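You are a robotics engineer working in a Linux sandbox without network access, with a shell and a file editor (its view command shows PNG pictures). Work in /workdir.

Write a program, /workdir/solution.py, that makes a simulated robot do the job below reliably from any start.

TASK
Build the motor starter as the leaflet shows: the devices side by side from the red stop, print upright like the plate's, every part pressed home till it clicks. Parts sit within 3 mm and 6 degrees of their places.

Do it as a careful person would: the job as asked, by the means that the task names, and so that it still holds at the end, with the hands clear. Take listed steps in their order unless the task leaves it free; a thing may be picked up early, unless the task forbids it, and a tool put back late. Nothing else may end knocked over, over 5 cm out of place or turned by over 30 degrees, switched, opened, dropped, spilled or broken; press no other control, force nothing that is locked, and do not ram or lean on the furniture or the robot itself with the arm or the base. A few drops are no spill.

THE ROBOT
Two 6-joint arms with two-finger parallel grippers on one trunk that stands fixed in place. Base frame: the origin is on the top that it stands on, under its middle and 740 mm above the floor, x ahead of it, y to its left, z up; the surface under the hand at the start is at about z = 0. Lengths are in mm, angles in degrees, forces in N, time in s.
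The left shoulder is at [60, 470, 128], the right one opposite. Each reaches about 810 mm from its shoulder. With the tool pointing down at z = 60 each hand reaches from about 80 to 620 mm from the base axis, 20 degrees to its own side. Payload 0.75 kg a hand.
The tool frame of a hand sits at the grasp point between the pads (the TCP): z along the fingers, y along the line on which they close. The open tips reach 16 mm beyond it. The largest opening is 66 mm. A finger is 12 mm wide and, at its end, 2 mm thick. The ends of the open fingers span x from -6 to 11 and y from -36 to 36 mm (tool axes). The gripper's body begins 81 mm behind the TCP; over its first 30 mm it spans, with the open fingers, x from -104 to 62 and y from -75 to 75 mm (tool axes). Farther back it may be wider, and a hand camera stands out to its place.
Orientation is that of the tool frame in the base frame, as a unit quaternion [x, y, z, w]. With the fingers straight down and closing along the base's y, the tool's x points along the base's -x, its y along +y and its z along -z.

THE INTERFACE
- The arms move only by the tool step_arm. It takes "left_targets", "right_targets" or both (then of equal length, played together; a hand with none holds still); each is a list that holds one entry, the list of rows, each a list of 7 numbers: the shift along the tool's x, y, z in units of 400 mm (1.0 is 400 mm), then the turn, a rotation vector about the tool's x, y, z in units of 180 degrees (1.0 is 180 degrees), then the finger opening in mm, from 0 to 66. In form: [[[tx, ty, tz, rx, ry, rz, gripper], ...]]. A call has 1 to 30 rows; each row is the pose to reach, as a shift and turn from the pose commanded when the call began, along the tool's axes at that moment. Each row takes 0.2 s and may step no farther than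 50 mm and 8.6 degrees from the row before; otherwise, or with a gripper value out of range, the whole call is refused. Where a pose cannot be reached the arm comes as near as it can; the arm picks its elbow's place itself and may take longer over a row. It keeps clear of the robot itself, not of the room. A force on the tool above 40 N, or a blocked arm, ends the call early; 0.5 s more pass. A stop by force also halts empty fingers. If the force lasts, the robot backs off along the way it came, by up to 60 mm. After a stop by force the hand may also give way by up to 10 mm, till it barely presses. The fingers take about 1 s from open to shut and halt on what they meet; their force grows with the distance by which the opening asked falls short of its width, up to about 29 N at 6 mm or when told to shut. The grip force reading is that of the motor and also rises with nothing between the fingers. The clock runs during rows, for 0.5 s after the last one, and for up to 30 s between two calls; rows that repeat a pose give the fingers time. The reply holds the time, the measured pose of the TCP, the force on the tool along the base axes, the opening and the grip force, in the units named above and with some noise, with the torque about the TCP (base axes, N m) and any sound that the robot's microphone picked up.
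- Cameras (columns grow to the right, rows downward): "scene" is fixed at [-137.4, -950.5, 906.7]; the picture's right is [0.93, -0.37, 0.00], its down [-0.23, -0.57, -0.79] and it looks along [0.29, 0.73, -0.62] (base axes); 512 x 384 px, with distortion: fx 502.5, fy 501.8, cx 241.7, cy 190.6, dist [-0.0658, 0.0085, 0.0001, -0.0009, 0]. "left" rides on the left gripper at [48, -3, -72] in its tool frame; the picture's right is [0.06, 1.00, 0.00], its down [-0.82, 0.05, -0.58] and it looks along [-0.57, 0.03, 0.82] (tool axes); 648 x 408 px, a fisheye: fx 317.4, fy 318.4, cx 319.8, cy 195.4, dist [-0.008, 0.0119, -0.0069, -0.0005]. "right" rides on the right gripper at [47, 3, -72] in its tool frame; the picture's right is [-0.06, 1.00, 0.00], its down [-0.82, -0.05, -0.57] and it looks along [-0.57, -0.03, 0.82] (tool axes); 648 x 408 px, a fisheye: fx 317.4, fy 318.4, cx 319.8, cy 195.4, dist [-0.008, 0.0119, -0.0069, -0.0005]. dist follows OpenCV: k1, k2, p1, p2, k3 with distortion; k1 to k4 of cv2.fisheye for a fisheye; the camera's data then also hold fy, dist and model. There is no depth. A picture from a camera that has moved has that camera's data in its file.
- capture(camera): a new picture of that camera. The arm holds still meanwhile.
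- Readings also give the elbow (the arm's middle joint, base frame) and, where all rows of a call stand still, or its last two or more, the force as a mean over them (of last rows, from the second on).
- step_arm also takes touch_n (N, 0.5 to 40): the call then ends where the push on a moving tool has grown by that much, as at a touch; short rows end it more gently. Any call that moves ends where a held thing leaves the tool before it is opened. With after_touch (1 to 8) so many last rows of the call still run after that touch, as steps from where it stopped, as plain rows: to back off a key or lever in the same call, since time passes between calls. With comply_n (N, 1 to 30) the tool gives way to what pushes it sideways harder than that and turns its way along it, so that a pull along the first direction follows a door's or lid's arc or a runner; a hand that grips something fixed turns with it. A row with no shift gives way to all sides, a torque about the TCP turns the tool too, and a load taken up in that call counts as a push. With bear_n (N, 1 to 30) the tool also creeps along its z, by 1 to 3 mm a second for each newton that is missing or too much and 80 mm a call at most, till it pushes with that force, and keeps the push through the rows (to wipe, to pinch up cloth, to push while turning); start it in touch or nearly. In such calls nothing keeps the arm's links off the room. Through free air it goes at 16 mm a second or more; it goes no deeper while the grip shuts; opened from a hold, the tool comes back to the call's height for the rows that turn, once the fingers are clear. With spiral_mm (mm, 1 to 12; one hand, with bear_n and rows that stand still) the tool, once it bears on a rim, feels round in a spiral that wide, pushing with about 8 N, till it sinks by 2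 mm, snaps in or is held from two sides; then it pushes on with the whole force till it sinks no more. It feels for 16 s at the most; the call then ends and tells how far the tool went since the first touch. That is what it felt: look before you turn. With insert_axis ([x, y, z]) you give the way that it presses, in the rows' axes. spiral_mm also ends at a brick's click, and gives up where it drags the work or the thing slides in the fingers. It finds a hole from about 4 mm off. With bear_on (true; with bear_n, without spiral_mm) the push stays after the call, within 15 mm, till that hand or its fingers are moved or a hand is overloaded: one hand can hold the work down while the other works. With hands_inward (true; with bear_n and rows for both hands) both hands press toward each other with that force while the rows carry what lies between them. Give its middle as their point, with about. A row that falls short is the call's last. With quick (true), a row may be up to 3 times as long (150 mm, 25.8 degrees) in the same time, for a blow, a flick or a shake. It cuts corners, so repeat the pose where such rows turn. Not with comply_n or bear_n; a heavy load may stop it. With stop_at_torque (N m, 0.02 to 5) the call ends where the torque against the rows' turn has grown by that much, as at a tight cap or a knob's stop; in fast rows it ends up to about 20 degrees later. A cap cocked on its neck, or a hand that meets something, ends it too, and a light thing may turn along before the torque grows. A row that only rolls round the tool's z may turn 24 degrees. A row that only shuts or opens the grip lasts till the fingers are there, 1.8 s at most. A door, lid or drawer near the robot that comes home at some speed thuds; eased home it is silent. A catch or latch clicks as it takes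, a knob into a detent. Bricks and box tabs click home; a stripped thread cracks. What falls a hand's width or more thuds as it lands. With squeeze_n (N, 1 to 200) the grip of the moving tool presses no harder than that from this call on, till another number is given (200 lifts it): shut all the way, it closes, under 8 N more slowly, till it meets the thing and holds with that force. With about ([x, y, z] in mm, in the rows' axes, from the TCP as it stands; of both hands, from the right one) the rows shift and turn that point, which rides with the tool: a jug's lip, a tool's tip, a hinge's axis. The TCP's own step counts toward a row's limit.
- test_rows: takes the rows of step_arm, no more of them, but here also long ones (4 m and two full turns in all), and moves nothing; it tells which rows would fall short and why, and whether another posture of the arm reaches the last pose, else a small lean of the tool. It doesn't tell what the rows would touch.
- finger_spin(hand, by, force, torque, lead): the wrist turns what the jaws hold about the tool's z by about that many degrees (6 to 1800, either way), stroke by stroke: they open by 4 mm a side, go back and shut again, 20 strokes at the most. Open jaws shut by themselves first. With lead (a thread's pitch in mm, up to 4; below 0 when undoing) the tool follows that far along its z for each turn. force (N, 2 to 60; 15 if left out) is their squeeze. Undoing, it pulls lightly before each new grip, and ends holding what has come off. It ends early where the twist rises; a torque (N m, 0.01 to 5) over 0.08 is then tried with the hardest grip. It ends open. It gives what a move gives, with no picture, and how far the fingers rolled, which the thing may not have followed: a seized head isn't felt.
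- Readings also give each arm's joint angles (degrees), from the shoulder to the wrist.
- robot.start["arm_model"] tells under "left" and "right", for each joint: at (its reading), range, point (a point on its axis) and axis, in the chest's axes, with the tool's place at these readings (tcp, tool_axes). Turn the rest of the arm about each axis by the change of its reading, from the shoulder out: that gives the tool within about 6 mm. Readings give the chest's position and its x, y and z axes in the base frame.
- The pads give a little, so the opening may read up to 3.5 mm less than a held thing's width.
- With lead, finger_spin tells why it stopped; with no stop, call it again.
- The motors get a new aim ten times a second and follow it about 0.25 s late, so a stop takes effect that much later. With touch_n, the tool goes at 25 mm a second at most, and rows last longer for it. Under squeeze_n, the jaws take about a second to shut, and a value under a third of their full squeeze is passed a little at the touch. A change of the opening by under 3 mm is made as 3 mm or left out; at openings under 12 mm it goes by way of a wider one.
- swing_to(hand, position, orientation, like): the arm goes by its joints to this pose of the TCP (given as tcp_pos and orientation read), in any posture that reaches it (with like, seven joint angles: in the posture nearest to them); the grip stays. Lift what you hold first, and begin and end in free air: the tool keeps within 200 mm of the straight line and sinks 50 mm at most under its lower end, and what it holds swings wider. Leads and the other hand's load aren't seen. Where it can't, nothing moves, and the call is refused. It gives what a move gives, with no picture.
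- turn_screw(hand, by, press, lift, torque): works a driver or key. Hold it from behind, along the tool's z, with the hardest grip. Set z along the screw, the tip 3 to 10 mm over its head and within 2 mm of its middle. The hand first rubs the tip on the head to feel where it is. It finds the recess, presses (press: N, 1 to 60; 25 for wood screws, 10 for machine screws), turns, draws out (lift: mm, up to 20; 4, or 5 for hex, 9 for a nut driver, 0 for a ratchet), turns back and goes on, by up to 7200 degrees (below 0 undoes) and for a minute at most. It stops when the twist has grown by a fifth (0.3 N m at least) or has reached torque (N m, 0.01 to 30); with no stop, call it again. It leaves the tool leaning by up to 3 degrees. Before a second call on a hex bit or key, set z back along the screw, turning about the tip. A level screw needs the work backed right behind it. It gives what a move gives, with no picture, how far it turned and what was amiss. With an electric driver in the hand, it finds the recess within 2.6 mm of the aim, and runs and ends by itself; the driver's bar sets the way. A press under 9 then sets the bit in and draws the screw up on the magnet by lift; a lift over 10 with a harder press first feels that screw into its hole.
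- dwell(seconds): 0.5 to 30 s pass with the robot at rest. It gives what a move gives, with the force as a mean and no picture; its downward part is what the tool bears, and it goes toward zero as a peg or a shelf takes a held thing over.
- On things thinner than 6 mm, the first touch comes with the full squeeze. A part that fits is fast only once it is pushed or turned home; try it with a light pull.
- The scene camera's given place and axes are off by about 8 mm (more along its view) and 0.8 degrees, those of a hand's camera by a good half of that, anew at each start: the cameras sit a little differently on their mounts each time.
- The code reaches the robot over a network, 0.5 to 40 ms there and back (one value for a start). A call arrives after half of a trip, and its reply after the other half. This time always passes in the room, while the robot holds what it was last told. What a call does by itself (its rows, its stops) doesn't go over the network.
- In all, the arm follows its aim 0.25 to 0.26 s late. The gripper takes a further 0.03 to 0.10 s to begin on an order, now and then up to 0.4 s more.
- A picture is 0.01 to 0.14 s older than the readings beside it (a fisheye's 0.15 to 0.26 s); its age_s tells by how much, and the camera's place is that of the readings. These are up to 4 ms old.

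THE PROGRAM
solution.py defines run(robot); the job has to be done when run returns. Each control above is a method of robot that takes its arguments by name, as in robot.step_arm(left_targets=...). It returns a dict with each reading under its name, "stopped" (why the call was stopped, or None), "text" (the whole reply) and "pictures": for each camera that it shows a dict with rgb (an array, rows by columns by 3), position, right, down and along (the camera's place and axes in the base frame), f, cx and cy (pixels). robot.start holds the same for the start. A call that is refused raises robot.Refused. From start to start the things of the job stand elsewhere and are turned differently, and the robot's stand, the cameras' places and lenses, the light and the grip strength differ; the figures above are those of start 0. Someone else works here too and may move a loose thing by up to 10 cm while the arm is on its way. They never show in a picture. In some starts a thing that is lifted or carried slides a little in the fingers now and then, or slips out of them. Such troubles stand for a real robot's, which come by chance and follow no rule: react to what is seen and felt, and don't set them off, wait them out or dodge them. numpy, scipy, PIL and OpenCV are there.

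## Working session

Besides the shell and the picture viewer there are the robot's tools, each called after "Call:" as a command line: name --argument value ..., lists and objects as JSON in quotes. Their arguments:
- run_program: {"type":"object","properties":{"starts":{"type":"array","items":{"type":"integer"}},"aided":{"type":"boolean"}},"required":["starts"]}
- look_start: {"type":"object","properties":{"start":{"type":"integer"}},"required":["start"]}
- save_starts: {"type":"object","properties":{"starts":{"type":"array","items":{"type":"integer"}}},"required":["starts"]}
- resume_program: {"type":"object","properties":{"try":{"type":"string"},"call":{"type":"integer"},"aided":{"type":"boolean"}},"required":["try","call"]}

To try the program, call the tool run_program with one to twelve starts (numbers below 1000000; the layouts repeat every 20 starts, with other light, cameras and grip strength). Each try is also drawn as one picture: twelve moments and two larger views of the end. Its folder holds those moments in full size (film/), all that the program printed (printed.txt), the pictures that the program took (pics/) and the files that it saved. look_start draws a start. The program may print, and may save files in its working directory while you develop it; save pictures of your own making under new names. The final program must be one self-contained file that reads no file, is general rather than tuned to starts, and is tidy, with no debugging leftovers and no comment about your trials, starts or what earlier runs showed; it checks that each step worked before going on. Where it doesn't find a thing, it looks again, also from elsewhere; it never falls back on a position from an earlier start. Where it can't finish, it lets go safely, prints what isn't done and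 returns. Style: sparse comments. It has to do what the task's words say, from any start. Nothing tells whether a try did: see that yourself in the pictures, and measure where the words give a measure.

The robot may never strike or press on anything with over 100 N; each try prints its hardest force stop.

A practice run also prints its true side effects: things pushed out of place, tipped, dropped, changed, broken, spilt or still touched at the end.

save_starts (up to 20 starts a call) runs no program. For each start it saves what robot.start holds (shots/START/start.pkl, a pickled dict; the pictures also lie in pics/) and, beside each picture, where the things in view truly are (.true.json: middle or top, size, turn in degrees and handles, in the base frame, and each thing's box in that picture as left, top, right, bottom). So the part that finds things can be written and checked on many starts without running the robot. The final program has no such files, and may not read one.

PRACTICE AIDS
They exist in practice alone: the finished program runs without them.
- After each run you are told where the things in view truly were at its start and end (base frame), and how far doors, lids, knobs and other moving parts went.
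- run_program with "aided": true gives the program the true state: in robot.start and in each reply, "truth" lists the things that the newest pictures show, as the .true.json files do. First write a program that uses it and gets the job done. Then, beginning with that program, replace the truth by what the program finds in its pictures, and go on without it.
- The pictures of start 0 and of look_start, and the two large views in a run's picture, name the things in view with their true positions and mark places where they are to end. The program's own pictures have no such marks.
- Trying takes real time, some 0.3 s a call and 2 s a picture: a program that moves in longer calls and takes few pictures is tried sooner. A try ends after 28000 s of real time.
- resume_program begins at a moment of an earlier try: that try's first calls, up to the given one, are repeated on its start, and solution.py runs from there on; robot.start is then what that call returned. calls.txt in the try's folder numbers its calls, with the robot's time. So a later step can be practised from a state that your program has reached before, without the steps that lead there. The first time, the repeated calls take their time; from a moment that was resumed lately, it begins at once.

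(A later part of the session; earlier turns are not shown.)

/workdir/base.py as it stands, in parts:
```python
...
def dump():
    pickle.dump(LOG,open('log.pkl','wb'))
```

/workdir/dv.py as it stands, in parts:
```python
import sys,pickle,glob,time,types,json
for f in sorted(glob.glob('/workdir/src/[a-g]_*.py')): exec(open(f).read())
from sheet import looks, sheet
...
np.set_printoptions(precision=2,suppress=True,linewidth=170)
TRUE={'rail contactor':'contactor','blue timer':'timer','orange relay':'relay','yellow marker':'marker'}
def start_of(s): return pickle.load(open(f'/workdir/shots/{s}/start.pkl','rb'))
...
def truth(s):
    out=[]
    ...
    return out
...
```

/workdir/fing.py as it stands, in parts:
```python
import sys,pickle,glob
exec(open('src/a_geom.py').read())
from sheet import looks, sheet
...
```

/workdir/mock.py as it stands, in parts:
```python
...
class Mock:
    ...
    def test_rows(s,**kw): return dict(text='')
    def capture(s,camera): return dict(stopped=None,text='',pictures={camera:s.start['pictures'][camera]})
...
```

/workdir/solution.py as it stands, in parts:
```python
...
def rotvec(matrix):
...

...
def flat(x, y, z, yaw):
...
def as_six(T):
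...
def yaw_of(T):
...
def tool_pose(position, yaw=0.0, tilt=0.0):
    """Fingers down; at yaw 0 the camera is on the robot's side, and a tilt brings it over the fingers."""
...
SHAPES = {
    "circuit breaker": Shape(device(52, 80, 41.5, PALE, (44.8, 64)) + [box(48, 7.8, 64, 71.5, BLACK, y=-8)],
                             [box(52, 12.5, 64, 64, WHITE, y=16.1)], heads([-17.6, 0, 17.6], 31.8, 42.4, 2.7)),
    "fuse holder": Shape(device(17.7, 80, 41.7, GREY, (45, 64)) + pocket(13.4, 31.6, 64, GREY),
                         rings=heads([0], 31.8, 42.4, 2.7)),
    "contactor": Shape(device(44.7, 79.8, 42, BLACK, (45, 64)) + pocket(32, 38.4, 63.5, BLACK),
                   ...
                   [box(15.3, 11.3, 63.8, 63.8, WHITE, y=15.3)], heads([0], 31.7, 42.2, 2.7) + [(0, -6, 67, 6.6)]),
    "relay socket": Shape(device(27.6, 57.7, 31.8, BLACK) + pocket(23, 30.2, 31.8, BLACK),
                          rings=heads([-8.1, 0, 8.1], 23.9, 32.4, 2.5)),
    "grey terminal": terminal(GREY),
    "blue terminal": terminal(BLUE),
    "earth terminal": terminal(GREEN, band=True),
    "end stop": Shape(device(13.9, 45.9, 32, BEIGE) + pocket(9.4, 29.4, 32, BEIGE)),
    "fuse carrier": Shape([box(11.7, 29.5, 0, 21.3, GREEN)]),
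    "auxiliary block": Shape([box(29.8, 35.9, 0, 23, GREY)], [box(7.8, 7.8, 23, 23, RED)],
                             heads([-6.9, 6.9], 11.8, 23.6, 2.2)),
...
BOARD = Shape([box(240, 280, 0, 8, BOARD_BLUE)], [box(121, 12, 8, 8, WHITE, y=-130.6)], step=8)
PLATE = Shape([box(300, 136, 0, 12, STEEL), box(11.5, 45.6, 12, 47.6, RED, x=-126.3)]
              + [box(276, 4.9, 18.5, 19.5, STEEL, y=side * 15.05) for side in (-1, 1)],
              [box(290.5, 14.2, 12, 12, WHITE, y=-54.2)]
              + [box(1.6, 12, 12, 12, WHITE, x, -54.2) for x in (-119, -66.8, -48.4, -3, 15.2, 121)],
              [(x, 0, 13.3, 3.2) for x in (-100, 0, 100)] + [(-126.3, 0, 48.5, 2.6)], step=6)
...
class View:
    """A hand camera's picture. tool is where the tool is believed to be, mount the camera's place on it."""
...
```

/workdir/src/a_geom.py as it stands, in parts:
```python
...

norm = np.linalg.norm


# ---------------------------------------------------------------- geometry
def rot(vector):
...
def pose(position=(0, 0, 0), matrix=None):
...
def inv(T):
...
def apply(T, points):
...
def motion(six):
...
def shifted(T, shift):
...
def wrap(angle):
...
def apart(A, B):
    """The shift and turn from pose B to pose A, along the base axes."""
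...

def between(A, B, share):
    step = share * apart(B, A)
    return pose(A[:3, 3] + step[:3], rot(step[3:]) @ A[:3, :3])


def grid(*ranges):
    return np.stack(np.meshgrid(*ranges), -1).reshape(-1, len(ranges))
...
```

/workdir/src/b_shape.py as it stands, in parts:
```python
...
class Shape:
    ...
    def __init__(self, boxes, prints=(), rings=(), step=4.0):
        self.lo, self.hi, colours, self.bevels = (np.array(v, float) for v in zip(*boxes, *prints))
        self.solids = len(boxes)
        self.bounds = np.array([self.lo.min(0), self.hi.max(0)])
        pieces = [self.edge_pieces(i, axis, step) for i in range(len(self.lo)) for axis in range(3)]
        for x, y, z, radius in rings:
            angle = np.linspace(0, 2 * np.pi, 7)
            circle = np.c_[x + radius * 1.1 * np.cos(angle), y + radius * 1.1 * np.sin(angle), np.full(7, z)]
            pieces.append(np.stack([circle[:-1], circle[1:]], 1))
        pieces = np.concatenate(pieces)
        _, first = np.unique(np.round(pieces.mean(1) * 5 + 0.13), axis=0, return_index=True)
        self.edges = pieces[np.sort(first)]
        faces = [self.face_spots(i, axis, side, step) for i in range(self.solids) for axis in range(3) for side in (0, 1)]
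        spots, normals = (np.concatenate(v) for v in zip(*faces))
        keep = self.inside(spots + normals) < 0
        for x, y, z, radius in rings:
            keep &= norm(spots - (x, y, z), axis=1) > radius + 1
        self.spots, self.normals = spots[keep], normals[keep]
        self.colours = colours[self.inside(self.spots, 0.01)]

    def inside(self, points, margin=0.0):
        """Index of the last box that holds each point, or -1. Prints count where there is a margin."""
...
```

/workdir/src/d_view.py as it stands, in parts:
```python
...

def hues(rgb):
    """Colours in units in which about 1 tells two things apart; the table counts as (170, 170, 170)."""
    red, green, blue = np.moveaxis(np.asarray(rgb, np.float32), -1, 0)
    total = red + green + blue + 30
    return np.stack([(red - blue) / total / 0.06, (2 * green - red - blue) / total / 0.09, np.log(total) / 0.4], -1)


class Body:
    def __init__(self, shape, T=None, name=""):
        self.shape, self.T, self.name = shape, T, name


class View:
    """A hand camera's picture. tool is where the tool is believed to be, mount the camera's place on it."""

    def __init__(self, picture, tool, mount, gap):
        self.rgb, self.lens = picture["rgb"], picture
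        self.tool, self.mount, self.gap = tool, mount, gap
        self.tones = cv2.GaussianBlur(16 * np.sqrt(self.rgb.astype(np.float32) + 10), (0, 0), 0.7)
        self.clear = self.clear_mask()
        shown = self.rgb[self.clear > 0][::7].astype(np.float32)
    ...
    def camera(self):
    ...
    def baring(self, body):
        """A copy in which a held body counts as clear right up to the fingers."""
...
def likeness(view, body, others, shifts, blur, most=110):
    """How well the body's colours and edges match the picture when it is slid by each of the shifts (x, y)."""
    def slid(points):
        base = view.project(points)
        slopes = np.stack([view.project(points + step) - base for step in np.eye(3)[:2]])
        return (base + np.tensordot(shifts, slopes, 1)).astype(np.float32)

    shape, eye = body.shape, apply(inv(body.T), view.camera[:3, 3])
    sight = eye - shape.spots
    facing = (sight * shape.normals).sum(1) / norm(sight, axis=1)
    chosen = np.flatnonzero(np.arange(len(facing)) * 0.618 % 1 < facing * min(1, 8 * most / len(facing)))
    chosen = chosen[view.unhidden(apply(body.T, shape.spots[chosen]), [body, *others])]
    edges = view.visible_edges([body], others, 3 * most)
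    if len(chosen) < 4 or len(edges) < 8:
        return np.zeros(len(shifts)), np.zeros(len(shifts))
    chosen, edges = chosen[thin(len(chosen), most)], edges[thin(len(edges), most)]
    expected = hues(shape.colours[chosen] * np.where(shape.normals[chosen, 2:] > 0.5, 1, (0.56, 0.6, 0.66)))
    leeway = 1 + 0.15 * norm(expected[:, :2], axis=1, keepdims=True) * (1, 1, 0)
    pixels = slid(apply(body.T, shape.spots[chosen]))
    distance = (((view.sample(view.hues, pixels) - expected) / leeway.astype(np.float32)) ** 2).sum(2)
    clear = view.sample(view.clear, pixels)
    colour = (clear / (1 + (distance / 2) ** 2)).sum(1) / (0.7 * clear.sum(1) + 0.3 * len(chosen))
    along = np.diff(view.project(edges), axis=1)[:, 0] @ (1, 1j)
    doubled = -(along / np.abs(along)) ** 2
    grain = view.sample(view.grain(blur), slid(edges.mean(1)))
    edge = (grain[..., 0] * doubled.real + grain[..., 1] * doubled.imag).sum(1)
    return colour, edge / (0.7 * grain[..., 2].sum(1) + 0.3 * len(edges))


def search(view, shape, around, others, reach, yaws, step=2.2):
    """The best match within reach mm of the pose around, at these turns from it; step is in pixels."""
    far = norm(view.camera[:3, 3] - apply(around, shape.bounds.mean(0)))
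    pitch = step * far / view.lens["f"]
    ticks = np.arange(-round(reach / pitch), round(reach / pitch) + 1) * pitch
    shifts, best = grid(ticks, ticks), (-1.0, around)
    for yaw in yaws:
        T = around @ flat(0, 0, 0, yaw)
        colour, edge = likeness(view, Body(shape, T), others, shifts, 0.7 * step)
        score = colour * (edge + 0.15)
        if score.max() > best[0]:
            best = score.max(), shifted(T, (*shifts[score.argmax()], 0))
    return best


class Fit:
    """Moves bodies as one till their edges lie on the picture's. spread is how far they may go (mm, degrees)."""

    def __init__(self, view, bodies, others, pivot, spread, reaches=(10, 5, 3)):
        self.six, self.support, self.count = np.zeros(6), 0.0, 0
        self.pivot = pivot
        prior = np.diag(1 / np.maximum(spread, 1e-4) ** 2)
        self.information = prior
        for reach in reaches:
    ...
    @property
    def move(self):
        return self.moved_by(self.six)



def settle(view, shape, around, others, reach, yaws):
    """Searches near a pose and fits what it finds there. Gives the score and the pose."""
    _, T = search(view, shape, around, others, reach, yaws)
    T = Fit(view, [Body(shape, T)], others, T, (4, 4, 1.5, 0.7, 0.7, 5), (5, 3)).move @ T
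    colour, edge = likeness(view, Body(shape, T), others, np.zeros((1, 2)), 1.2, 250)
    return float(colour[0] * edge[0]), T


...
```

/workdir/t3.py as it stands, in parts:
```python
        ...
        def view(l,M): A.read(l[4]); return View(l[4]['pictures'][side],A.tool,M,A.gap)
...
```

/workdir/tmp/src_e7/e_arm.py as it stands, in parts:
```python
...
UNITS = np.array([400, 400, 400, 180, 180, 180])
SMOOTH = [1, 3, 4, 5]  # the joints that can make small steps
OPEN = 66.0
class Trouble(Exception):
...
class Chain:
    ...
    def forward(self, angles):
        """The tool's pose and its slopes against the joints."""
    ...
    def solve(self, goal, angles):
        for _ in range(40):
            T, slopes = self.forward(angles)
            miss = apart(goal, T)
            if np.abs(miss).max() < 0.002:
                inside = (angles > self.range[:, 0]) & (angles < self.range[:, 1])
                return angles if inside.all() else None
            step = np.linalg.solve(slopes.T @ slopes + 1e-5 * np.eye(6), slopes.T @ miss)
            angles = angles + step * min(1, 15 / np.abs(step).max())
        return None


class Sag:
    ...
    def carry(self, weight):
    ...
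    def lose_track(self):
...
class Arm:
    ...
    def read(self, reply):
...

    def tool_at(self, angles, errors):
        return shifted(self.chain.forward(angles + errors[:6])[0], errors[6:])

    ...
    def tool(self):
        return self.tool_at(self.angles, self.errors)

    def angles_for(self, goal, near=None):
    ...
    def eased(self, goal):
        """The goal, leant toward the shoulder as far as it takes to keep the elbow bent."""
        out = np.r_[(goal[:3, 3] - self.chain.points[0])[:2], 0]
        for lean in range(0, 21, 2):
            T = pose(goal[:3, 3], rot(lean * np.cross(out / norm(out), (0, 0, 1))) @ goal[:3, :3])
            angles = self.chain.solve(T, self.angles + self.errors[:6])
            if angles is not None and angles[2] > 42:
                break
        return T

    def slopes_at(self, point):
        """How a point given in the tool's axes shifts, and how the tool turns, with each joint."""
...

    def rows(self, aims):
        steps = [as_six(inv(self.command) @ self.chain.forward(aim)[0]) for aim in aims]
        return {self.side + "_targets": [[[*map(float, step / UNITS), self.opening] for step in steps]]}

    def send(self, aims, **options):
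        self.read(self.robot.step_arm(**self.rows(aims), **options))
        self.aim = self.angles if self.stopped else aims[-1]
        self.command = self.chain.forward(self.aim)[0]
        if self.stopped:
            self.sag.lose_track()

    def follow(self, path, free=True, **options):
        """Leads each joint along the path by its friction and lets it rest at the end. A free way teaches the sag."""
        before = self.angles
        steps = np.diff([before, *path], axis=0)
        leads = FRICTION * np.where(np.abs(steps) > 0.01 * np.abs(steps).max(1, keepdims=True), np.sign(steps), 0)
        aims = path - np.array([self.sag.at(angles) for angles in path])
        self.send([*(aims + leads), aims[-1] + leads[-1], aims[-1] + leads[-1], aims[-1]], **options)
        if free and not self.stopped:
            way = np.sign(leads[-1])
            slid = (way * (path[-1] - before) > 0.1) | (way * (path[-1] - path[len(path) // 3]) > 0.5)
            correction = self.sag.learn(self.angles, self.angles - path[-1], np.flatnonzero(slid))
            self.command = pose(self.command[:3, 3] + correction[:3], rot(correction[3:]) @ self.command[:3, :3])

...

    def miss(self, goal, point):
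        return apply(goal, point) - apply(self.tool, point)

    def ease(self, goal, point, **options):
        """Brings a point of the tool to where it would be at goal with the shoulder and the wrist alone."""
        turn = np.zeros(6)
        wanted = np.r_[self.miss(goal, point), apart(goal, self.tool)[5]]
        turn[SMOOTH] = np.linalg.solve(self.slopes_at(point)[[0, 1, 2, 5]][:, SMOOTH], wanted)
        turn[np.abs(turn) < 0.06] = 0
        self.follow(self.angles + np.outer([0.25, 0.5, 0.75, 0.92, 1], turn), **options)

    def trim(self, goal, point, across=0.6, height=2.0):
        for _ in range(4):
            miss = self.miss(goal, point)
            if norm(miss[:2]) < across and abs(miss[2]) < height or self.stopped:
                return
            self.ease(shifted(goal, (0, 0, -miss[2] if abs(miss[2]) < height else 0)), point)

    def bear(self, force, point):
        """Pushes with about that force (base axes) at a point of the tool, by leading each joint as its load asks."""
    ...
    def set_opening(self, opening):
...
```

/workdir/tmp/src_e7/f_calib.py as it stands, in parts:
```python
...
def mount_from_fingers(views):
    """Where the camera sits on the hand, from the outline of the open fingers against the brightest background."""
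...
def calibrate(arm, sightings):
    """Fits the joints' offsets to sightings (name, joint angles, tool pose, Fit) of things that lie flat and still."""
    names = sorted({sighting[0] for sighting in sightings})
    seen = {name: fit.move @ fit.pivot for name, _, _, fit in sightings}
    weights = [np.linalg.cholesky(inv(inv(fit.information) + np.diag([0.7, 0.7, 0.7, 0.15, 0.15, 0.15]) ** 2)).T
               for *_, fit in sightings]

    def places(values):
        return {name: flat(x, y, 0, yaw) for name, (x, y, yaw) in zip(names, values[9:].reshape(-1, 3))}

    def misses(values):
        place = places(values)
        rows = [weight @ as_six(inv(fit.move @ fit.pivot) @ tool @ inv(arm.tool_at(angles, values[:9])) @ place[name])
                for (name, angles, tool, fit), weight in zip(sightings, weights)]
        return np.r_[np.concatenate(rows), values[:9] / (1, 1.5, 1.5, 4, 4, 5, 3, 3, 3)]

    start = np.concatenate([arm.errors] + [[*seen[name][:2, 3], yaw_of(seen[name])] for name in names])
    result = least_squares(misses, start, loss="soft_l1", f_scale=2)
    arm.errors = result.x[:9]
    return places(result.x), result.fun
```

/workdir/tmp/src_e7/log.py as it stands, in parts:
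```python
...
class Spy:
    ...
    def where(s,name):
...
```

```bash
cd /workdir && python3 - <<'EOF'
s=open('src/a_geom.py').read()
s=s.replace('''def between(A, B, share):
    step = share * apart(B, A)
    return pose(A[:3, 3] + step[:3], rot(step[3:]) @ A[:3, :3])


''','''def turned(T, about, turn):
    """T turned about a point by a rotation vector, along the base axes."""
    return pose(about, rot(turn)) @ shifted(T, -about)


def lean_of(T):
    """The small turn that would make the steepest of T's axes plumb."""
    axis = T[:3, np.abs(T[2, :3]).argmax()]
    return np.degrees(np.cross(axis * np.sign(axis[2]), UP))


''')
s=s.replace("norm = np.linalg.norm\n","norm = np.linalg.norm\nUP = np.array([0.0, 0.0, 1.0])\n")
open('src/a_geom.py','w').write(s)

s=open('src/b_shape.py').read()
s=s.replace('''        self.bounds = np.array([self.lo.min(0), self.hi.max(0)])
''','''        self.size = self.hi.max(0) - self.lo.min(0)
        self.centre = self.lo.min(0) + self.size / 2
''')
s=s.replace('''        self.colours = colours[self.inside(self.spots, 0.01)]
''','''        self.colours = colours[self.inside(self.spots, 0.01)]
        self.symmetric = np.allclose(sorted(self.lo[:, 1]), sorted(-self.hi[:, 1]))
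''')
s+='''
    def distance(self, points):
        """From the nearest of the points to the shape."""
        beyond = np.maximum(self.lo[:self.solids] - points[:, None], points[:, None] - self.hi[:self.solids])
        return norm(np.maximum(beyond, 0), axis=2).min()

    def stood(self, matrix, x, y, floor):
        """The pose in which the shape, turned so, stands on the floor with its centre over x, y."""
        return pose(np.array([x, y, floor + np.abs(matrix[2]) @ self.size / 2]) - matrix @ self.centre, matrix)

    def rests(self, step):
        """The ways in which it can lie, upright ones first, step degrees apart."""
        ends = (0,) if self.symmetric else (0, 180)
        faces = [rot((0, 0, 0)), rot((0, 180, 0))] + [rot((0, 90, 0)) @ rot((0, 0, end + q)) for end in ends for q in (0, 90)]
        return [rot((0, 0, yaw)) @ face for face in faces for yaw in np.arange(0, 180 if self.symmetric and face[2, 2] else 360, step)]


class Body:
    def __init__(self, shape, T=None):
        self.shape, self.T = shape, T

    @property
    def centre(self):
        return apply(self.T, self.shape.centre)

    @property
    def skin(self):
        return apply(self.T, self.shape.spots)

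    def distance(self, points):
        return self.shape.distance(apply(inv(self.T), points))

    def overlaps(self, other):
        return any(a.distance(b.centre + 0.6 * (b.skin[::5] - b.centre)) == 0 for a, b in ((self, other), (other, self)))
'''
open('src/b_shape.py','w').write(s)
EOF
cat > /dev/null <<'EOF'
EOF
python3 - <<'EOF'
s=open('/workdir/src/d_view.py').read()
a=s.index('class Body:'); b=s.index('class View:')
s=s[:a]+s[b:]
s=s.replace("np.where(shape.normals[chosen, 2:] > 0.5, 1, (0.56, 0.6, 0.66))","np.where(shape.normals[chosen] @ body.T[2:3, :3].T > 0.5, 1, SHADE)")
s=s.replace('''

def hues(rgb):''','''SHADE = (0.56, 0.6, 0.66)


def hues(rgb):''')
a=s.index('def search('); b=s.index('class Fit:')
s=s[:a]+'''def search(view, body, others, reach, yaws, step=2.2):
    """The best match within reach mm of the body, at these turns from it; step is in pixels."""
    pitch = step * norm(view.camera[:3, 3] - body.centre) / view.lens["f"]
    ticks = np.arange(-round(reach / pitch), round(reach / pitch) + 1) * pitch
    shifts, best = grid(ticks, ticks), (-1.0, body)
    for yaw in yaws:
        T = turned(body.T, body.centre, yaw * UP)
        colour, edge = likeness(view, Body(body.shape, T), others, shifts, 0.7 * step)
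        score = colour * (edge + 0.15)
        if score.max() > best[0]:
            best = score.max(), Body(body.shape, shifted(T, (*shifts[score.argmax()], 0)))
    return best


'''+s[b:]
a=s.index('def settle(')
s=s[:a].rstrip()+'''


def score_of(view, body, others):
    colour, edge = likeness(view, body, others, np.zeros((1, 2)), 1.2, 250)
    return float(colour[0] * edge[0])


def best_of(matches):
    return max(matches, key=lambda match: match[0], default=(0.0, None))


def settle(view, body, others, reach, yaws=(-4, 0, 4), loose=False):
    """Searches near a body and fits what it finds there. A loose fit also lets it lean and stand higher or lower."""
    _, body = search(view, body, others, reach, yaws)
    matches = []
    for spread, reaches, share in (((4, 4, 1.5, 0.7, 0.7, 5), (5, 3), 1), ((6, 6, 6, 8, 8, 6), (14, 9, 5, 3), 0.85))[:1 + loose]:
        fitted = Body(body.shape, Fit(view, [body], others, pose(body.centre), spread, reaches).move @ body.T)
        matches.append((share * score_of(view, fitted, others), fitted))
    return best_of(matches)


def scan(view, shape, cells, rests, others):
    """The best match within 25 mm of any cell (x, y, floor), leaving out what is known to be something else."""
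    found = []
    for cell in cells:
        near = [other for other in others if other.distance(np.array([cell])) < 110]
        upright = Body(shape, shape.stood(rests[0], *cell))
        if likeness(view, upright, near, grid(*[np.arange(-24, 25, 4.0)] * 2), 2.1, 30)[0].max() > 0.28:
            matches = [search(view, Body(shape, shape.stood(rest, *cell)), near, 26, [0], 3) for rest in rests]
            matches.sort(key=lambda match: -match[0])
            found += [match for match in matches[:1 + len(rests) // 12] if not any(map(match[1].overlaps, near))]
    found.sort(key=lambda match: -match[0])
    return best_of(settle(view, body, others, 4) for _, body in found[:3 + len(rests) // 12])


def in_hand(view, shape, held, expected):
    """Fits a held part, from many starts if it shows less well than expected. Gives its support and its pose in the tool."""
    def fitted(x, z, pitch):
        body = Body(shape, view.tool @ motion((x, 0, z, 0, pitch, 0)) @ held)
        fit = Fit(view.baring(body), [body], [], view.tool, (4, 1.5, 4, 1.5, 4, 2), (12, 6, 3))
        return fit.support, inv(view.tool) @ fit.move @ body.T

    best = fitted(0, 0, 0)
    if best[0] < 0.87 * expected:
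        other = best_of(fitted(*slide) for slide in grid((-4, 0, 4), (-5, 0, 5, 10, 15), (-16, -8, 0, 8, 16)))
        best = other if other[0] > 1.08 * best[0] else best
    return best
'''
open('/workdir/src/d_view.py','w').write(s)

s=open('/workdir/src/e_arm.py').read()
s=s.replace('''        for _ in range(40):
            T, slopes = self.forward(angles)
            miss = apart(goal, T)
            if np.abs(miss).max() < 0.002:
                inside = (angles > self.range[:, 0]) & (angles < self.range[:, 1])
''','''        for _ in range(50):
            T, slopes = self.forward(angles)
            miss = apart(goal, T)
            if np.abs(miss).max() < 0.002:
                angles = wrap(angles)
                inside = (angles > self.range[:, 0] + 2) & (angles < self.range[:, 1] - 2)
''')
s=s.replace('''        for lean in range(0, 21, 2):
            T = pose(goal[:3, 3], rot(lean * np.cross(out / norm(out), (0, 0, 1))) @ goal[:3, :3])
''','''        for lean in range(0, 25, 2):
            T = turned(goal, goal[:3, 3], lean * np.cross(out / norm(out), UP))
''')
s=s.replace('''        if self.stopped:
            self.sag.lose_track()
''','''        if self.stopped:
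            self.sag.lose_track()
            raise Trouble(self.stopped)
''')
s=s.replace("if free and not self.stopped:","if free:")
a=s.index('    def move(self'); b=s.index('    def miss(self')
s=s[:a]+'''    def path(self, goal, shares):
        """Joint angles along a straight line to goal, turning the way that the joints' ranges allow."""
        start, way, path = self.tool[:3, 3], self.angles_for(goal) - self.angles, []
        for share in shares:
            near = self.angles + share * way
            path.append(self.angles_for(pose(start + share * (goal[:3, 3] - start), self.tool_at(near)[:3, :3]), near))
        return np.array(path)

    def move(self, goal, step=28.0):
        """Goes straight to goal, step mm a row at most."""
        poses = [self.tool_at(angles) for angles in self.path(goal, np.linspace(0, 1, 5))]
        ways = np.array([apart(b, a) for a, b in zip(poses, poses[1:])])
        count = 4 * max(norm(ways[:, :3], axis=1).max() / step, norm(ways[:, 3:], axis=1).max() / 5.5)
        if count > 23:
            self.move(poses[2], step)
            return self.move(goal, step)
        steps = np.r_[0.5, np.ones(max(0, int(count) - 1)), 0.7, 0.45, 0.25, 0.1]
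        self.follow(self.path(goal, np.cumsum(steps) / steps.sum()))

'''+s[b:]
s=s.replace('''    def tool_at(self, angles, errors):
        return shifted''','''    def tool_at(self, angles, errors=None):
        errors = self.errors if errors is None else errors
        return shifted''')
s=s.replace("return self.tool_at(self.angles, self.errors)","return self.tool_at(self.angles)")
s=s.replace('''    def ease(self, goal, point, **options):''','''    def ease(self, goal, point, free=True):''')
s=s.replace('''        turn[SMOOTH] = np.linalg.solve(self.slopes_at(point)[[0, 1, 2, 5]][:, SMOOTH], wanted)
''','''        slopes = self.slopes_at(point)[[0, 1, 2, 5]][:, SMOOTH]
        turn[SMOOTH] = np.linalg.solve(slopes.T @ slopes + 0.02 * np.eye(4), slopes.T @ wanted)
''')
s=s.replace("turn), **options)","turn), free)")
s=s.replace("def follow(self, path, free=True, **options):","def follow(self, path, free=True):").replace("aims[-1]], **options)","aims[-1]])")
s=s.replace("def send(self, aims, **options):","def send(self, aims):").replace("**self.rows(aims), **options))","**self.rows(aims, self.opening)))")
s=s.replace("def rows(self, aims):","def rows(self, aims, opening):").replace("step / UNITS), self.opening]","step / UNITS), float(opening)]")
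s=s.replace(" and abs(miss[2]) < height or self.stopped:"," and abs(miss[2]) < height:")
open('/workdir/src/e_arm.py','w').write(s)
EOF
sed -n '/^class Arm/,$p' src/e_arm.py | grep -n "def \|options"
```

```text
4:    def __init__(self, robot, side):
13:    def read(self, reply):
24:    def tool_at(self, angles, errors=None):
29:    def tool(self):
32:    def angles_for(self, goal, near=None):
39:    def eased(self, goal):
49:    def slopes_at(self, point):
55:    def rows(self, aims, opening):
59:    def send(self, aims):
67:    def follow(self, path, free=True):
80:    def path(self, goal, shares):
88:    def move(self, goal, step=28.0):
99:    def miss(self, goal, point):
102:    def ease(self, goal, point, free=True):
111:    def trim(self, goal, point, across=0.6, height=2.0):
118:    def bear(self, force, point):
124:    def set_opening(self, opening):
```

```bash
cd /workdir && sed -i 's/if self.symmetric and face\[2, 2\] else 360/if self.symmetric and round(face[2, 2]) else 360/' src/b_shape.py && cat > src/g_hand.py <<'EOF'


# ---------------------------------------------------------------- hands

TIP = 16.2
PADS = np.array([3.0, 0.0, 10.0])
HOUSING = np.vstack([grid(np.linspace(-104, 62, 9), np.linspace(-75, 75, 9), (-81, -130)), grid((30, 52), (-20, 0, 20), -68)])


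def hull(opening):
    """Points on the gripper, in the tool's axes."""
    depth, across, outer, side = grid(np.linspace(0, 96, 13), (0, 0.5, 1), (0, 1), (-1, 1)).T
    thickness = np.minimum(2.3 + 0.43 * depth, 38)
    fingers = np.c_[8 + 0.2 * depth - across * (9.7 + 0.56 * depth), side * (opening / 2 + outer * thickness), TIP - depth]
    return np.vstack([fingers, HOUSING])


class Hand(Arm):
    """An arm with its camera, what it holds (load, in the tool's axes) and where it has seen the plate and its board."""

    def __init__(self, robot, side):
        super().__init__(robot, side)
        picture = robot.start["pictures"][side]
        axes = rot(rotvec(np.c_[picture["right"], picture["down"], picture["along"]]))
        self.mount = inv(self.reading) @ pose(picture["position"], axes)
        self.outward = 1 if side == "left" else -1
        self.sightings, self.places = [], {}
        self.load, self.support, self.ceiling = None, 1.0, 100.0

    def picture(self):
        return self.robot.capture(camera=self.side)["pictures"][self.side]

    def look(self):
        return View(self.picture(), self.tool, self.mount, self.gap)

    def aimed(self, spot, yaw, tilt, distance, lean):
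        """The pose from which the camera has the spot at that distance, lean degrees off the tool's z."""
        T = tool_pose((0, 0, 0), yaw, tilt)
        sight = rot((0, -lean, 0))[:, 2]
        return shifted(T, spot - apply(T, self.mount[:3, 3] + distance * sight))

    def above(self, T):
        """T, raised till the hand and its load are over everything."""
        points = np.vstack([hull(self.gap), self.load.skin]) if self.load else hull(self.gap)
        return self.eased(shifted(T, UP * max(0, self.ceiling - apply(T, points)[:, 2].min())))

    def rise(self):
        goal = self.above(self.tool)
        if goal[2, 3] > self.tool[2, 3] + 6:
            self.move(goal, 20)

    def travel(self, goal):
        self.rise()
        self.move(self.above(goal))

    def park(self):
        self.travel(tool_pose((300, 300 * self.outward, 230), 45, 10))

    def reaches(self, goal, opening, margin):
        """Whether the arm gets down to goal with margin mm to spare from its own base."""
        inward = (self.chain.points[0] - goal[:3, 3]) * (1, 1, 0)
        try:
            path = self.path(self.above(goal), np.linspace(0.2, 1, 5))
            last = self.angles_for(shifted(goal, margin * inward / norm(inward)), path[-1])
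        except Trouble:
            return False
        return "every row" in self.robot.test_rows(**self.rows([*path, last], opening))["text"]

    def floor(self, x, y):
        for name, shape in (("board", BOARD), ("plate", PLATE)):
            if (np.abs(apply(inv(self.places[name]), (x, y, 0))) < shape.size / 2)[:2].all():
                return shape.hi[0, 2]
        return 0.0

    def look_at_load(self):
        view = self.look()
        self.support, self.load.T = in_hand(view, self.load.shape, self.load.T, self.support)
        if self.support < 0.25:
            raise Trouble("it doesn't show between the fingers")
        return view

    def release(self):
        self.sag.carry(0)
        self.load = None
        self.set_opening(min(OPEN, self.gap + 13))

    def sight(self, name, shape, shot, around):
        """Fits the board or the plate in a picture, and the joints' offsets to all that was seen so far."""
        picture, angles = shot
        view = View(picture, self.tool_at(angles), self.mount, self.gap)
        _, body = search(view, Body(shape, self.places.get(name, around)), [], 70, np.arange(-12, 13, 3), 5)
        fit = Fit(view, [body], [], body.T, (10, 10, 10, 3, 3, 3), (12, 6, 3))
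        if fit.support > 0.42:
            self.sightings.append((name, angles, view.tool, fit))
            self.places = calibrate(self, self.sightings)
        return fit.support > 0.42

    def shoot(self, *aim):
        self.travel(self.aimed(*aim))
        return self.picture(), self.angles

    def survey(self):
        """Calibrates on the board and the plate. Gives the views of the board."""
        board, plate = np.array([295, 305 * self.outward, 0]), np.array([265, 30 * self.outward, 0])
        shots = [self.shoot(board, *aim) for aim in ((0, 24, 330, 29), (-50, 20, 300, 27), (90, 15, 320, 27))]
        self.mount = mount_from_fingers([View(picture, self.tool, self.mount, self.gap) for picture, _ in shots])
        seen = sum(self.sight("board", BOARD, shot, flat(*board, -90)) for shot in shots)
        for yaw in (45, -20):
            if seen < 2:
                seen += self.sight("board", BOARD, self.shoot(board, yaw, 20, 340, 27), flat(*board, -90))
        seen = 0
        for yaw, distance in ((90, 230), (0, 290), (45, 260), (70, 280)):
            if seen < 2:
                seen += self.sight("plate", PLATE, self.shoot(plate, yaw, 0, distance, 20), flat(265, -25, 0, -90))
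        if len(self.places) < 2:
            raise Trouble(f"the {self.side} camera doesn't find its board and the plate")
        return [View(picture, self.tool_at(angles), self.mount, self.gap) for picture, angles in shots]
EOF
sed -i 's/    return places(result.x), result.fun/    return places(result.x)/' src/f_calib.py
cat > src/h_job.py <<'EOF'


# ---------------------------------------------------------------- the job

# In the leaflet's order: part, hand, its place on the plate (x, z), the fingertips on it (x, z), its width there, weight
STEPS = [
    ("circuit breaker", "left", (-93.5, 13.5), (-3, 44.5), 45, 2.2),
    ("fuse holder", "left", (-58, 13.5), (0, 44.5), 45, 0.6),
    ("contactor", "left", (-26, 13.5), (-3, 45), 45, 3.0),
    ("timer", "left", (6, 13.5), (0, 44.5), 45, 0.8),
    ("relay socket", "left", (29.5, 13.5), (1, 16), 58, 0.2),
    ("grey terminal", "right", (50, 13.5), (0, 33), 38, 0.2),
    ("grey terminal", "right", (62.5, 13.5), (0, 33), 38, 0.2),
    ("grey terminal", "right", (75, 13.5), (0, 33), 38, 0.2),
    ("blue terminal", "right", (87.5, 13.5), (0, 33), 38, 0.2),
    ("earth terminal", "right", (100, 13.5), (0, 33), 38, 0.2),
    ("end stop", "right", (113.5, 13.5), (0, 18), 46, 0.2),
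    ("fuse carrier", "right", (-58, 77.5), (-2.5, 8.5), 30, 0.2),
    ("auxiliary block", "left", (-26, 77.5), (-3, 9), 36, 0.2),
    ("relay", "right", (29.5, 45.5), (-3, 17), 28, 0.2),
    ("marker", "right", (113.5, 45.5), (-2.5, 9), 28, 0.2),
]
SEEN = 0.27  # the least score of a true match
TIPPING = 50  # how far the tool leans to take up a fallen part


class Grip:
    """The tool's pose in a part's own axes, and the part's width there."""

    def __init__(self, T, width):
        self.T, self.width, self.opening = T, width, min(OPEN, width + 16)


class Part(Body):
    def __init__(self, name, hand, seat, tips, width, weight):
        super().__init__(SHAPES[name])
        self.name, self.hand, self.weight = name, hand, weight
        self.seat = self.sits = pose((seat[0], 0, seat[1]))
        self.plugs_in = seat[1] > 20
        self.grip = Grip(pose((tips[0], 0, tips[1] + TIP), rot((180, 0, 0))), width)
        self.lost, self.upset, self.clicked, self.done, self.tries = True, False, False, False, 0

    def seen_at(self, T):
        """Takes a sighting; of a part that looks the same both ways round, the way nearer to how it last stood."""
        last = flat(0, 0, 0, -90) if self.T is None else self.T
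        ways = [T, T @ flat(0, 0, 0, 180)] if self.shape.symmetric else [T]
        T = min(ways, key=lambda way: norm(apart(way, last)[3:]))
        self.T = turned(T, apply(T, self.shape.centre), lean_of(T)) if norm(lean_of(T)) < 4 else T
        self.lost = False

    def sides(self, T):
        """The part's own level directions in which the camera can stand for a grip."""
        axes = (0, 1) if T[2, 2] > 0.7 else (1,) if T[2, 2] < -0.7 else (2,)
        return [sign * np.eye(3)[axis] for axis in axes for sign in (1, -1)]

    def grip_from(self, T, side, tilt=0):
        up = np.eye(3)[np.abs(T[2, :3]).argmax()]
        up = up * np.sign(up @ T[2, :3])
        across = np.cross(side, up)
        axes = rot(-tilt * across) @ np.c_[side, across, -up]
        middle, width = self.shape.centre, np.abs(across) @ self.shape.size
        if width > 60:
            middle, width = 54 * UP, self.grip.width
        tips = middle + 5 * axes[:, 2]
        height = (tips - self.shape.centre) @ up + np.abs(up) @ self.shape.size / 2
        tips = tips + up * max(0, 2 + 5 * np.sin(np.radians(tilt)) - height)
        return Grip(pose(tips - TIP * axes[:, 2], axes), width)

    def next_grip(self, T):
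        """The grip for the rail, or else the one that tips the part a quarter turn toward upright."""
        return self.grip if T[2, 2] > 0.7 else self.grip_from(T, self.sides(T)[0], TIPPING)


class Job:
    def __init__(self, robot):
        self.hands = {side: Hand(robot, side) for side in ("left", "right")}
        self.parts = [Part(name, self.hands[side], *rest) for name, side, *rest in STEPS]
        self.troubles = (Trouble, robot.Refused)

    def assembly(self, hand):
        plate = hand.places["plate"]
        return [Body(PLATE, plate)] + [Body(part.shape, plate @ part.sits) for part in self.parts if part.done]

    def others(self, part):
        loose = [other for other in self.parts if not (other is part or other.done or other.lost)]
        return self.assembly(part.hand) + loose

    # ---- finding

    def survey(self):
        for side in ("right", "left"):
            self.hands[side].park()
        for side in ("right", "left"):
            hand = self.hands[side]
            views = hand.survey()
            if side == "right":
                hand.park()
            board = hand.places["board"]
            cells = apply(board, grid(np.arange(-100, 101, 50), np.arange(-125, 126, 50), 8))
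            rests = [rot(yaw * UP) @ board[:3, :3] for yaw in (-4, 4, -12, 12)]
            for part in self.parts:
                if part.hand is hand:
                    score, body = best_of(scan(view, part.shape, cells, rests, self.others(part)) for view in views)
                    if score > SEEN:
                        part.seen_at(body.T)

    def view_of(self, hand, spot, yaw, distance):
        x, y = np.clip(spot[0], 200, 470), hand.outward * np.clip(hand.outward * spot[1], -130, 520)
        hand.opening = OPEN
        hand.travel(hand.aimed(np.array([x, y, spot[2]]), yaw, 10, distance, 24))
        return hand.look()

    def match_near(self, part, view, spot, reach):
        """The best match, lying in any way, within reach of a spot; the part's own seat counts too."""
        hand, others = part.hand, self.others(part)
        steps = np.arange(-reach, reach + 1, 50)
        cells = [(x, y, hand.floor(x, y)) for x, y in spot[:2] + grid(steps, steps) if 90 < x < 540]
        matches = [scan(view, part.shape, cells, part.shape.rests(12), others)]
        seat = Body(part.shape, hand.places["plate"] @ part.seat)
        if np.abs(seat.centre - spot)[:2].max() < reach + 30:
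            matches.append(settle(view, seat, others, 20))
        return best_of(settle(view, body, others, 3, loose=True) for _, body in matches if body)

    def find(self, part):
        """Looks for a part round where it last was, then over the board and the plate, and checks each find from near."""
        hand = part.hand
        board, plate = hand.places["board"][:3, 3], hand.places["plate"][:3, 3] + (0, 80 * hand.outward, 0)
        last = board if part.T is None else part.centre * (1, 1, 0)
        for spot, yaw, reach in ((last, 45, 100), (last, -20, 150), (board, 0, 200), (plate, 45, 200), (board, 90, 200)):
            try:
                view = self.view_of(hand, spot, yaw, 250 + reach / 3)
            except Trouble:
                continue
            score, body = self.match_near(part, view, spot, reach)
            if score > 0.6 * SEEN:
                score, body = self.match_near(part, self.view_of(hand, body.centre, 70, 170), body.centre, 0)
            if score > SEEN:
                part.upset = True
                return part.seen_at(body.T)
        raise Trouble("not found")

    # ---- picking

    def room(self, part, T, grip, others):
        """How far the gripper stays from everything else when it takes the part at T."""
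        points = apply(T @ grip.T, hull(grip.opening))
        return min(apply(T @ grip.T, HOUSING)[:, 2].min() - 10, *(other.distance(points) for other in others))

    def reachable(self, part, T, grip):
        return part.hand.reaches(T @ grip.T, grip.opening, 5 + 3 * part.tries)

    def free_place(self, part, grip, matrix):
        """Where the part, turned to matrix and then to any heading, can be set down and be taken again."""
        hand, others = part.hand, self.others(part)
        board = hand.places["board"]
        spots = [*apply(board, grid(np.linspace(-72, 72, 5), np.linspace(-90, 90, 5), 0)), *grid((340, 400), 510 * hand.outward, 0)]
        places = []
        for x, y, _ in spots:
            near = [other for other in others if other.distance(np.array([[x, y, 20]])) < 200] or others
            for yaw in np.arange(-135, 181, 45):
                T = part.shape.stood(rot(yaw * UP) @ matrix, x, y, hand.floor(x, y))
                skin = Body(part.shape, T).skin[::5]
                room = min(16, self.room(part, T, grip, near), self.room(part, T, part.next_grip(T), near),
                           *(other.distance(skin) - 6 for other in near))
                awkward = norm((x - 330, y - board[1, 3])) + abs(wrap(yaw_of(T @ part.next_grip(T).T) + 90)) + abs(yaw) / 2
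                places += [(room - awkward / 40, T)] if room > 4 else []
        places = [T for _, T in sorted(places, key=lambda place: -place[0])]
        for T in places[:40]:
            if self.reachable(part, T, grip) and self.reachable(part, T, part.next_grip(T)):
                return T
        raise Trouble("no free place to set it down")

    def take(self, part, grip):
        """Goes down to the part, looking on the way, grips it and lifts it."""
        hand = part.hand
        hand.opening = grip.opening
        hand.travel(part.T @ grip.T @ pose(-90 * UP))
        for back in (40, 2):
            score, body = settle(hand.look(), part, self.others(part), 12, loose=part.upset)
            if score < SEEN:
                raise Trouble("it isn't where it was")
            part.seen_at(body.T)
            hand.move(part.T @ grip.T @ pose(-back * UP), 20)
        hand.trim(part.T @ grip.T, PADS, 1.2, 1.5)
        if norm(hand.miss(part.T @ grip.T, PADS)) > 4:
            raise Trouble("the hand doesn't get down to it")
        hand.set_opening(0)
        if abs(hand.gap - grip.width) > 4:
            hand.set_opening(grip.opening)
            raise Trouble("the grip missed")
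        held = inv(hand.tool) @ part.T
        held[:3, 3] -= (0, apply(held, part.shape.centre)[1], 0)
        hand.load, hand.support = Body(part.shape, held), 1.0
        hand.sag.carry(part.weight)
        hand.rise()

    def put(self, part, T):
        hand = part.hand
        hand.travel(T @ inv(hand.load.T))
        for height in (20, 4):
            hand.look_at_load()
            hand.move(shifted(T, height * UP) @ inv(hand.load.T), 16)
        hand.ease(shifted(T, -1.5 * UP) @ inv(hand.load.T), hand.load.centre, free=False)
        part.T, part.upset = T, True
        hand.release()
        hand.move(hand.tool @ pose(-35 * UP), 15)
        hand.rise()

    def fetch(self, part):
        """Takes the part by its grip for the rail. First stands it up, or moves it to where there is room, if need be."""
        for _ in range(6):
            T, others, wanted = part.T, self.others(part), part.next_grip(part.T)
            plain = [part.grip_from(T, side) for side in part.sides(T)]
            rooms = {grip: min(self.room(part, T, grip, others), 10) for grip in [wanted, *plain]}
            rooms[wanted] += 10 if rooms[wanted] > 1.5 else 0.5
            grip = next((grip for grip in sorted(rooms, key=rooms.get, reverse=True) if self.reachable(part, T, grip)), None)
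            if grip is None:
                raise Trouble("no grip is in reach")
            if grip is part.grip:
                return self.take(part, grip)
            matrix = rot(lean_of(T)) @ T[:3, :3] @ rot(90 * grip.T[:3, 1] * (grip is wanted))
            place = self.free_place(part, grip, rot(lean_of(matrix)) @ matrix)
            self.take(part, grip)
            self.put(part, place)
        raise Trouble("it can't be got into the right grip")

    # ---- fitting

    def see_plate(self, part, view, hiding):
        hand = part.hand
        for reach in (0, 25):
            if reach:
                hand.places["plate"] = search(view, Body(PLATE, hand.places["plate"]), hiding, reach, (-3, 0, 3), 4)[1].T
            plate = hand.places["plate"]
            fit = Fit(view, self.assembly(hand), hiding, plate @ part.seat, (4, 4, 3, 0.5, 0.5, 0.7))
            if fit.support > 0.27:
                hand.places["plate"] = fit.move @ plate
                return
        raise Trouble("the plate doesn't show")

    def observe(self, part):
        """Looks at the held part and the plate together. Gives the part's shift and turn from its seat."""
        hand = part.hand
        view = hand.look_at_load()
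        load = Body(part.shape, view.tool @ hand.load.T)
        self.see_plate(part, view, [load])
        return as_six(inv(hand.places["plate"] @ part.seat) @ load.T)

    def over_seat(self, part, along, height):
        return part.hand.places["plate"] @ shifted(part.seat, (along, 0, height)) @ inv(part.hand.load.T)

    def press(self, part):
        """Lets the part down and, if it sits true, presses harder and harder till it clicks."""
        hand, foot = part.hand, part.hand.load.T[:3, 3]
        hand.heard = ""
        try:
            hand.trim(self.over_seat(part, 0, 10), foot)
            hand.ease(self.over_seat(part, 0, -1), foot, free=False)
            hand.bear(-6 * UP, foot)
            if not hand.clicked and (np.abs(self.observe(part)) < (1.8, 1.8, 3.8, 4, 4, 4)).all():
                for force in (12, 18, 24, 29, 34):
                    if not hand.clicked:
                        hand.bear(-force * UP, foot)
            hand.bear(0 * UP, foot)
        except Trouble:
            if not hand.clicked:
                raise
        return hand.clicked

    def place(self, part):
        """Brings a device down beside its neighbour and slides it over; a plug-in part comes straight down."""
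        hand = part.hand
        hand.travel(self.over_seat(part, 0 if part.plugs_in else 8, 0))
        self.observe(part)
        if not part.plugs_in:
            hand.move(self.over_seat(part, 5, 14), 16)
            self.observe(part)
        for _ in range(5):
            hand.move(self.over_seat(part, 0 if part.plugs_in else 0.5, 10), 14)
            if norm(self.observe(part)[3:5]) < 2 and self.press(part):
                part.T, part.clicked = hand.places["plate"] @ part.seat, True
                hand.release()
                return hand.move(hand.eased(shifted(hand.tool, 45 * UP)), 15)
        raise Trouble("it doesn't click")

    def inspect(self, part, view):
        """Measures where a part that has clicked sits."""
        hand = part.hand
        seat = Body(part.shape, hand.places["plate"] @ part.seat)
        self.see_plate(part, view, [seat])
        seat.T = hand.places["plate"] @ part.seat
        others = self.assembly(hand)
        fitted = Body(part.shape, Fit(view, [seat], others, seat.T, (2, 2, 1, 1.5, 1.5, 1.5), (8, 5, 3)).move @ seat.T)
        off = as_six(inv(seat.T) @ fitted.T)
        if score_of(view, fitted, others) < 0.5 * SEEN or norm(off[:3]) > 3 or norm(off[3:]) > 6:
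            raise Trouble("it doesn't show in its place")
        part.sits, part.done = part.seat @ motion(off), True

    def back_off(self, part):
        hand = part.hand
        if hand.load and hand.gap < 4:
            part.T, hand.load = hand.tool @ hand.load.T, None
            hand.sag.carry(0)
        part.lost = not hand.load
        hand.rise()

    def mount(self, part):
        hand = part.hand
        hand.ceiling = 14 + max(86, *(body.skin[:, 2].max() for body in self.others(part)))
        for part.tries in range(7):
            try:
                if part.tries:
                    self.back_off(part)
                if part.clicked:
                    return self.inspect(part, self.view_of(hand, part.centre, 120 - 15 * part.tries, 150))
                if not hand.load:
                    if part.lost:
                        self.find(part)
                    self.fetch(part)
                self.place(part)
                return self.inspect(part, hand.look())
            except self.troubles as trouble:
                print(f"{part.name}: {trouble}")
        raise Trouble(f"the {part.name} can't be fitted")

    def build(self):
        self.survey()
        for before, part in zip([self.parts[0], *self.parts], self.parts):
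            if before.hand is not part.hand:
                before.hand.park()
            self.mount(part)

    def clear_away(self, hand):
        """Sets down whatever the hand still holds and takes it out of the way."""
        part = next((part for part in self.parts if not part.done), None)
        if hand.load:
            self.back_off(part)
        if hand.load:
            T = hand.tool @ hand.load.T
            self.put(part, self.free_place(part, Grip(inv(hand.load.T), hand.gap), rot(lean_of(T)) @ T[:3, :3]))
        hand.park()


def run(robot):
    job = Job(robot)
    try:
        job.build()
    except job.troubles as trouble:
        print(f"Stopping: {trouble}")
    for hand in job.hands.values():
        try:
            job.clear_away(hand)
        except job.troubles as trouble:
            print(f"The {hand.side} hand can't be cleared: {trouble}")
    left = [part.name for part in job.parts if not part.done]
    print("Not done: " + ", ".join(left) if left else "Every part has clicked home and was seen in its place.")
EOF
python3 - <<'EOF'
s=open('/workdir/src/e_arm.py').read()
s=s.replace('''    def tool_at(self''','''    @property
    def clicked(self):
        return "snap" in self.heard or "click" in self.heard

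    def tool_at(self''')
open('/workdir/src/e_arm.py','w').write(s)
EOF
cat > src/log.py <<'EOF'


import pickle, time, functools
np.set_printoptions(precision=1,suppress=True,linewidth=200)
TR=open('trace.txt','w',buffering=1)
def tr(*a): print(SP.n,*a,file=TR)
class Spy:
    def __init__(s,r): s.r=r; s.log=[]; s.start=r.start; s.Refused=r.Refused; s.truth={}; s.n=0; s.t=0
    def __getattr__(s,k):
        def f(**kw):
            s.n+=1
            rep=getattr(s.r,k)(**kw); s.log.append((k,kw,rep)); s.t=rep.get('t',s.t)
            if k=='capture': s.truth=rep.get('truth',[])
            if rep.get('heard') or rep.get('stopped'): tr('   >>',rep.get('heard'),rep.get('stopped'))
            if k=='test_rows' and 'every' not in rep['text']: tr('   test',rep['text'][:150])
            return rep
        return f
    def save(s): pickle.dump((s.start,s.log),open('log.pkl','wb'))
def near_truth(name,c):
    t=[t for t in SP.truth if name.split()[-1] in t['name'].split()[-1] and (not 'terminal' in name or name==t['name'])]
    if not t: return None
    t=min(t,key=lambda t:norm(np.subtract(t['centre'],c))); return t['centre'],t['yaw'],t['tilt']
def spy(cls,name,after):
    f=getattr(cls,name)
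    def g(self,*a,**k):
        r=f(self,*a,**k); after(self,r,*a); return r
    setattr(cls,name,g)
def before(cls,name,fn):
    f=getattr(cls,name)
    def g(self,*a,**k):
        fn(self,*a); return f(self,*a,**k)
    setattr(cls,name,g)
_so=score_of; LS=[0]
def score_of(*a): LS[0]=_so(*a); return LS[0]
_bo=best_of
def best_of(m): r=_bo(m); LS[0]=r[0]; return r
_Fit=Fit; LF=[None]
def Fit(*a): LF[0]=_Fit(*a); return LF[0]
spy(Part,'seen_at',lambda p,r,T:tr(' seen',p.name,'%.2f'%LS[0],p.centre,rotvec(p.T[:3,:3]),near_truth(p.name,p.centre)))
spy(Job,'observe',lambda j,r,p:tr('  obs',r,'held',as_six(p.grip.T@p.hand.load.T),'%.2f'%p.hand.support,'plate',LF[0].six,'%.2f'%LF[0].support,near_truth(p.name,(p.hand.tool@p.hand.load.T)[:3,3])))
spy(Job,'inspect',lambda j,r,p,v:tr(' DONE',p.name,as_six(inv(p.seat)@p.sits),'%.2f'%LS[0],'nominal y',-25-p.seat[0,3],near_truth(p.name,p.centre),'t',SP.t))
spy(Job,'match_near',lambda j,r,p,v,s,re:tr(' match',re,'%.2f'%r[0],r[1] and (r[1].centre,rotvec(r[1].T[:3,:3])),near_truth(p.name,s)))
spy(Arm,'bear',lambda h,r,f,pt:tr('   bear',-f[2],apply(h.tool,pt),h.force))
spy(Hand,'survey',lambda h,r:tr(h.side,h.errors,len(h.sightings),h.places['plate'][:2,3]))
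before(Job,'take',lambda j,p,g:tr('TAKE',p.name,'std' if g is p.grip else as_six(g.T)))
before(Job,'put',lambda j,p,T:tr('PUT',p.name,as_six(T)))
before(Job,'find',lambda j,p:tr('FIND',p.name,None if p.T is None else p.centre))
_print=print
def print(*a,**k):
    if not k: tr('PRINT',*a); a=(SP.n,*[str(x)[:110] for x in a])
    _print(*a,**k)
_run=run
def run(robot):
    global SP
    SP=Spy(robot); t0=time.process_time()
    try: _run(SP)
    finally: SP.save(); _print('calls',SP.n,'t',SP.t,'cpu',round(time.process_time()-t0))
EOF
sed -i 's#src/\[a-g\]_#src/[a-h]_#' dv.py && ./mk.sh src/[a-h]_*.py src/log.py && wc -l solution.py
```

```text
1308 solution.py
```

```bash
cd /workdir && python3 - <<'EOF'
s=open('src/h_job.py').read()
s=s.replace('''        points = apply(T @ grip.T, hull(grip.opening))
''','''        points = apply(T @ grip.T, np.vstack([hull(grip.opening), HOUSING - 50 * UP]))
''')
s=s.replace('''        hand.travel(part.T @ grip.T @ pose(-90 * UP))
''','''        start = part.T @ grip.T @ pose(-90 * UP)
        hand.travel(start)
        if hand.tool[2, 3] > start[2, 3] + 25:
            hand.move(start)
''')
s=s.replace("120 - 15 * part.tries","100 - 15 * part.tries")
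s=s.replace('''        hand.ceiling = 14 +''','''        for host in self.parts:
            if host.done and host.seat[0, 3] == part.seat[0, 3]:
                part.seat = host.sits @ inv(host.seat) @ part.seat
        hand.ceiling = 14 +''')
open('src/h_job.py','w').write(s)
s=open('src/d_view.py').read()
s=s.replace('''        upright = Body(shape, shape.stood(rests[0], *cell))
        if likeness(view, upright, near, grid(*[np.arange(-24, 25, 4.0)] * 2), 2.1, 30)[0].max() > 0.28:
            matches = [search(view, Body(shape, shape.stood(rest, *cell)), near, 26, [0], 3) for rest in rests]
            matches.sort(key=lambda match: -match[0])
''','''        bodies = [Body(shape, shape.stood(rest, *cell)) for rest in rests]
        if any(likeness(view, body, near, shifts, 2.1, 30)[0].max() > 0.3 for body in bodies[::20]):
            matches = sorted((search(view, body, near, 26, [0], 3) for body in bodies), key=lambda match: -match[0])
''').replace('''    found = []
    for cell in cells:''','''    found, shifts = [], grid(*[np.arange(-24, 25, 4.0)] * 2)
    for cell in cells:''')
open('src/d_view.py','w').write(s)
EOF
cat > t20.py <<'EOF'
from dv import *
def fake(run):
    st,log=pickle.load(open(f'/workdir/runs/{run}/log.pkl','rb'))
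    Q={s:[l for l in log if l[1].get('camera')==s or s+'_targets' in l[1]] for s in('left','right')}
    class R:
        start=st; Refused=RuntimeError
        def step_arm(s,**kw):
            q=Q[list(kw)[0][:-8]]
            return q.pop(0)[2] if q[0][0]=='step_arm' else s.last
        def capture(s,camera):
            q=Q[camera]; assert q[0][0]=='capture'; return q.pop(0)[2]
    return R()
for run in sys.argv[1:]:
    J=Job(fake(run)); T=truth(int(run.split('start')[1])%20); t0=time.time()
    _b=best_of; S=[]
    def best_of(m): r=_b(m); S.append(r[0]); return r
    f=Part.seen_at; sc={}
    def g(p,X): sc[p]=S[-1]; f(p,X)
    Part.seen_at=g; J.survey(); Part.seen_at=f; best_of=_b
    print(run,round(time.time()-t0))
    for p in J.parts:
        if p.T is None: print('  ',p.name,'MISSING'); continue
        print('  ',p.name.ljust(16),'%.2f'%sc[p],min((apart(p.T,t.T)[[0,1,2,5]] for t in T if t.shape is p.shape),key=norm))
EOF
sed -i 's/^    def __init__(self, shape, T=None):/    def __init__(self, shape, T=None):/' src/b_shape.py; sed -i "s/,n))$/))/" dv.py; python3 t20.py 010_start0 010_start3
```

```text
Traceback (most recent call last):
  File "/workdir/t20.py", line 19, in <module>
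    Part.seen_at=g; J.survey(); Part.seen_at=f; best_of=_b
                    ~~~~~~~~^^
  File "<string>", line 105, in survey
  File "/workdir/t20.py", line 18, in g
    def g(p,X): sc[p]=S[-1]; f(p,X)
                      ~^^^^
IndexError: list index out of range
```

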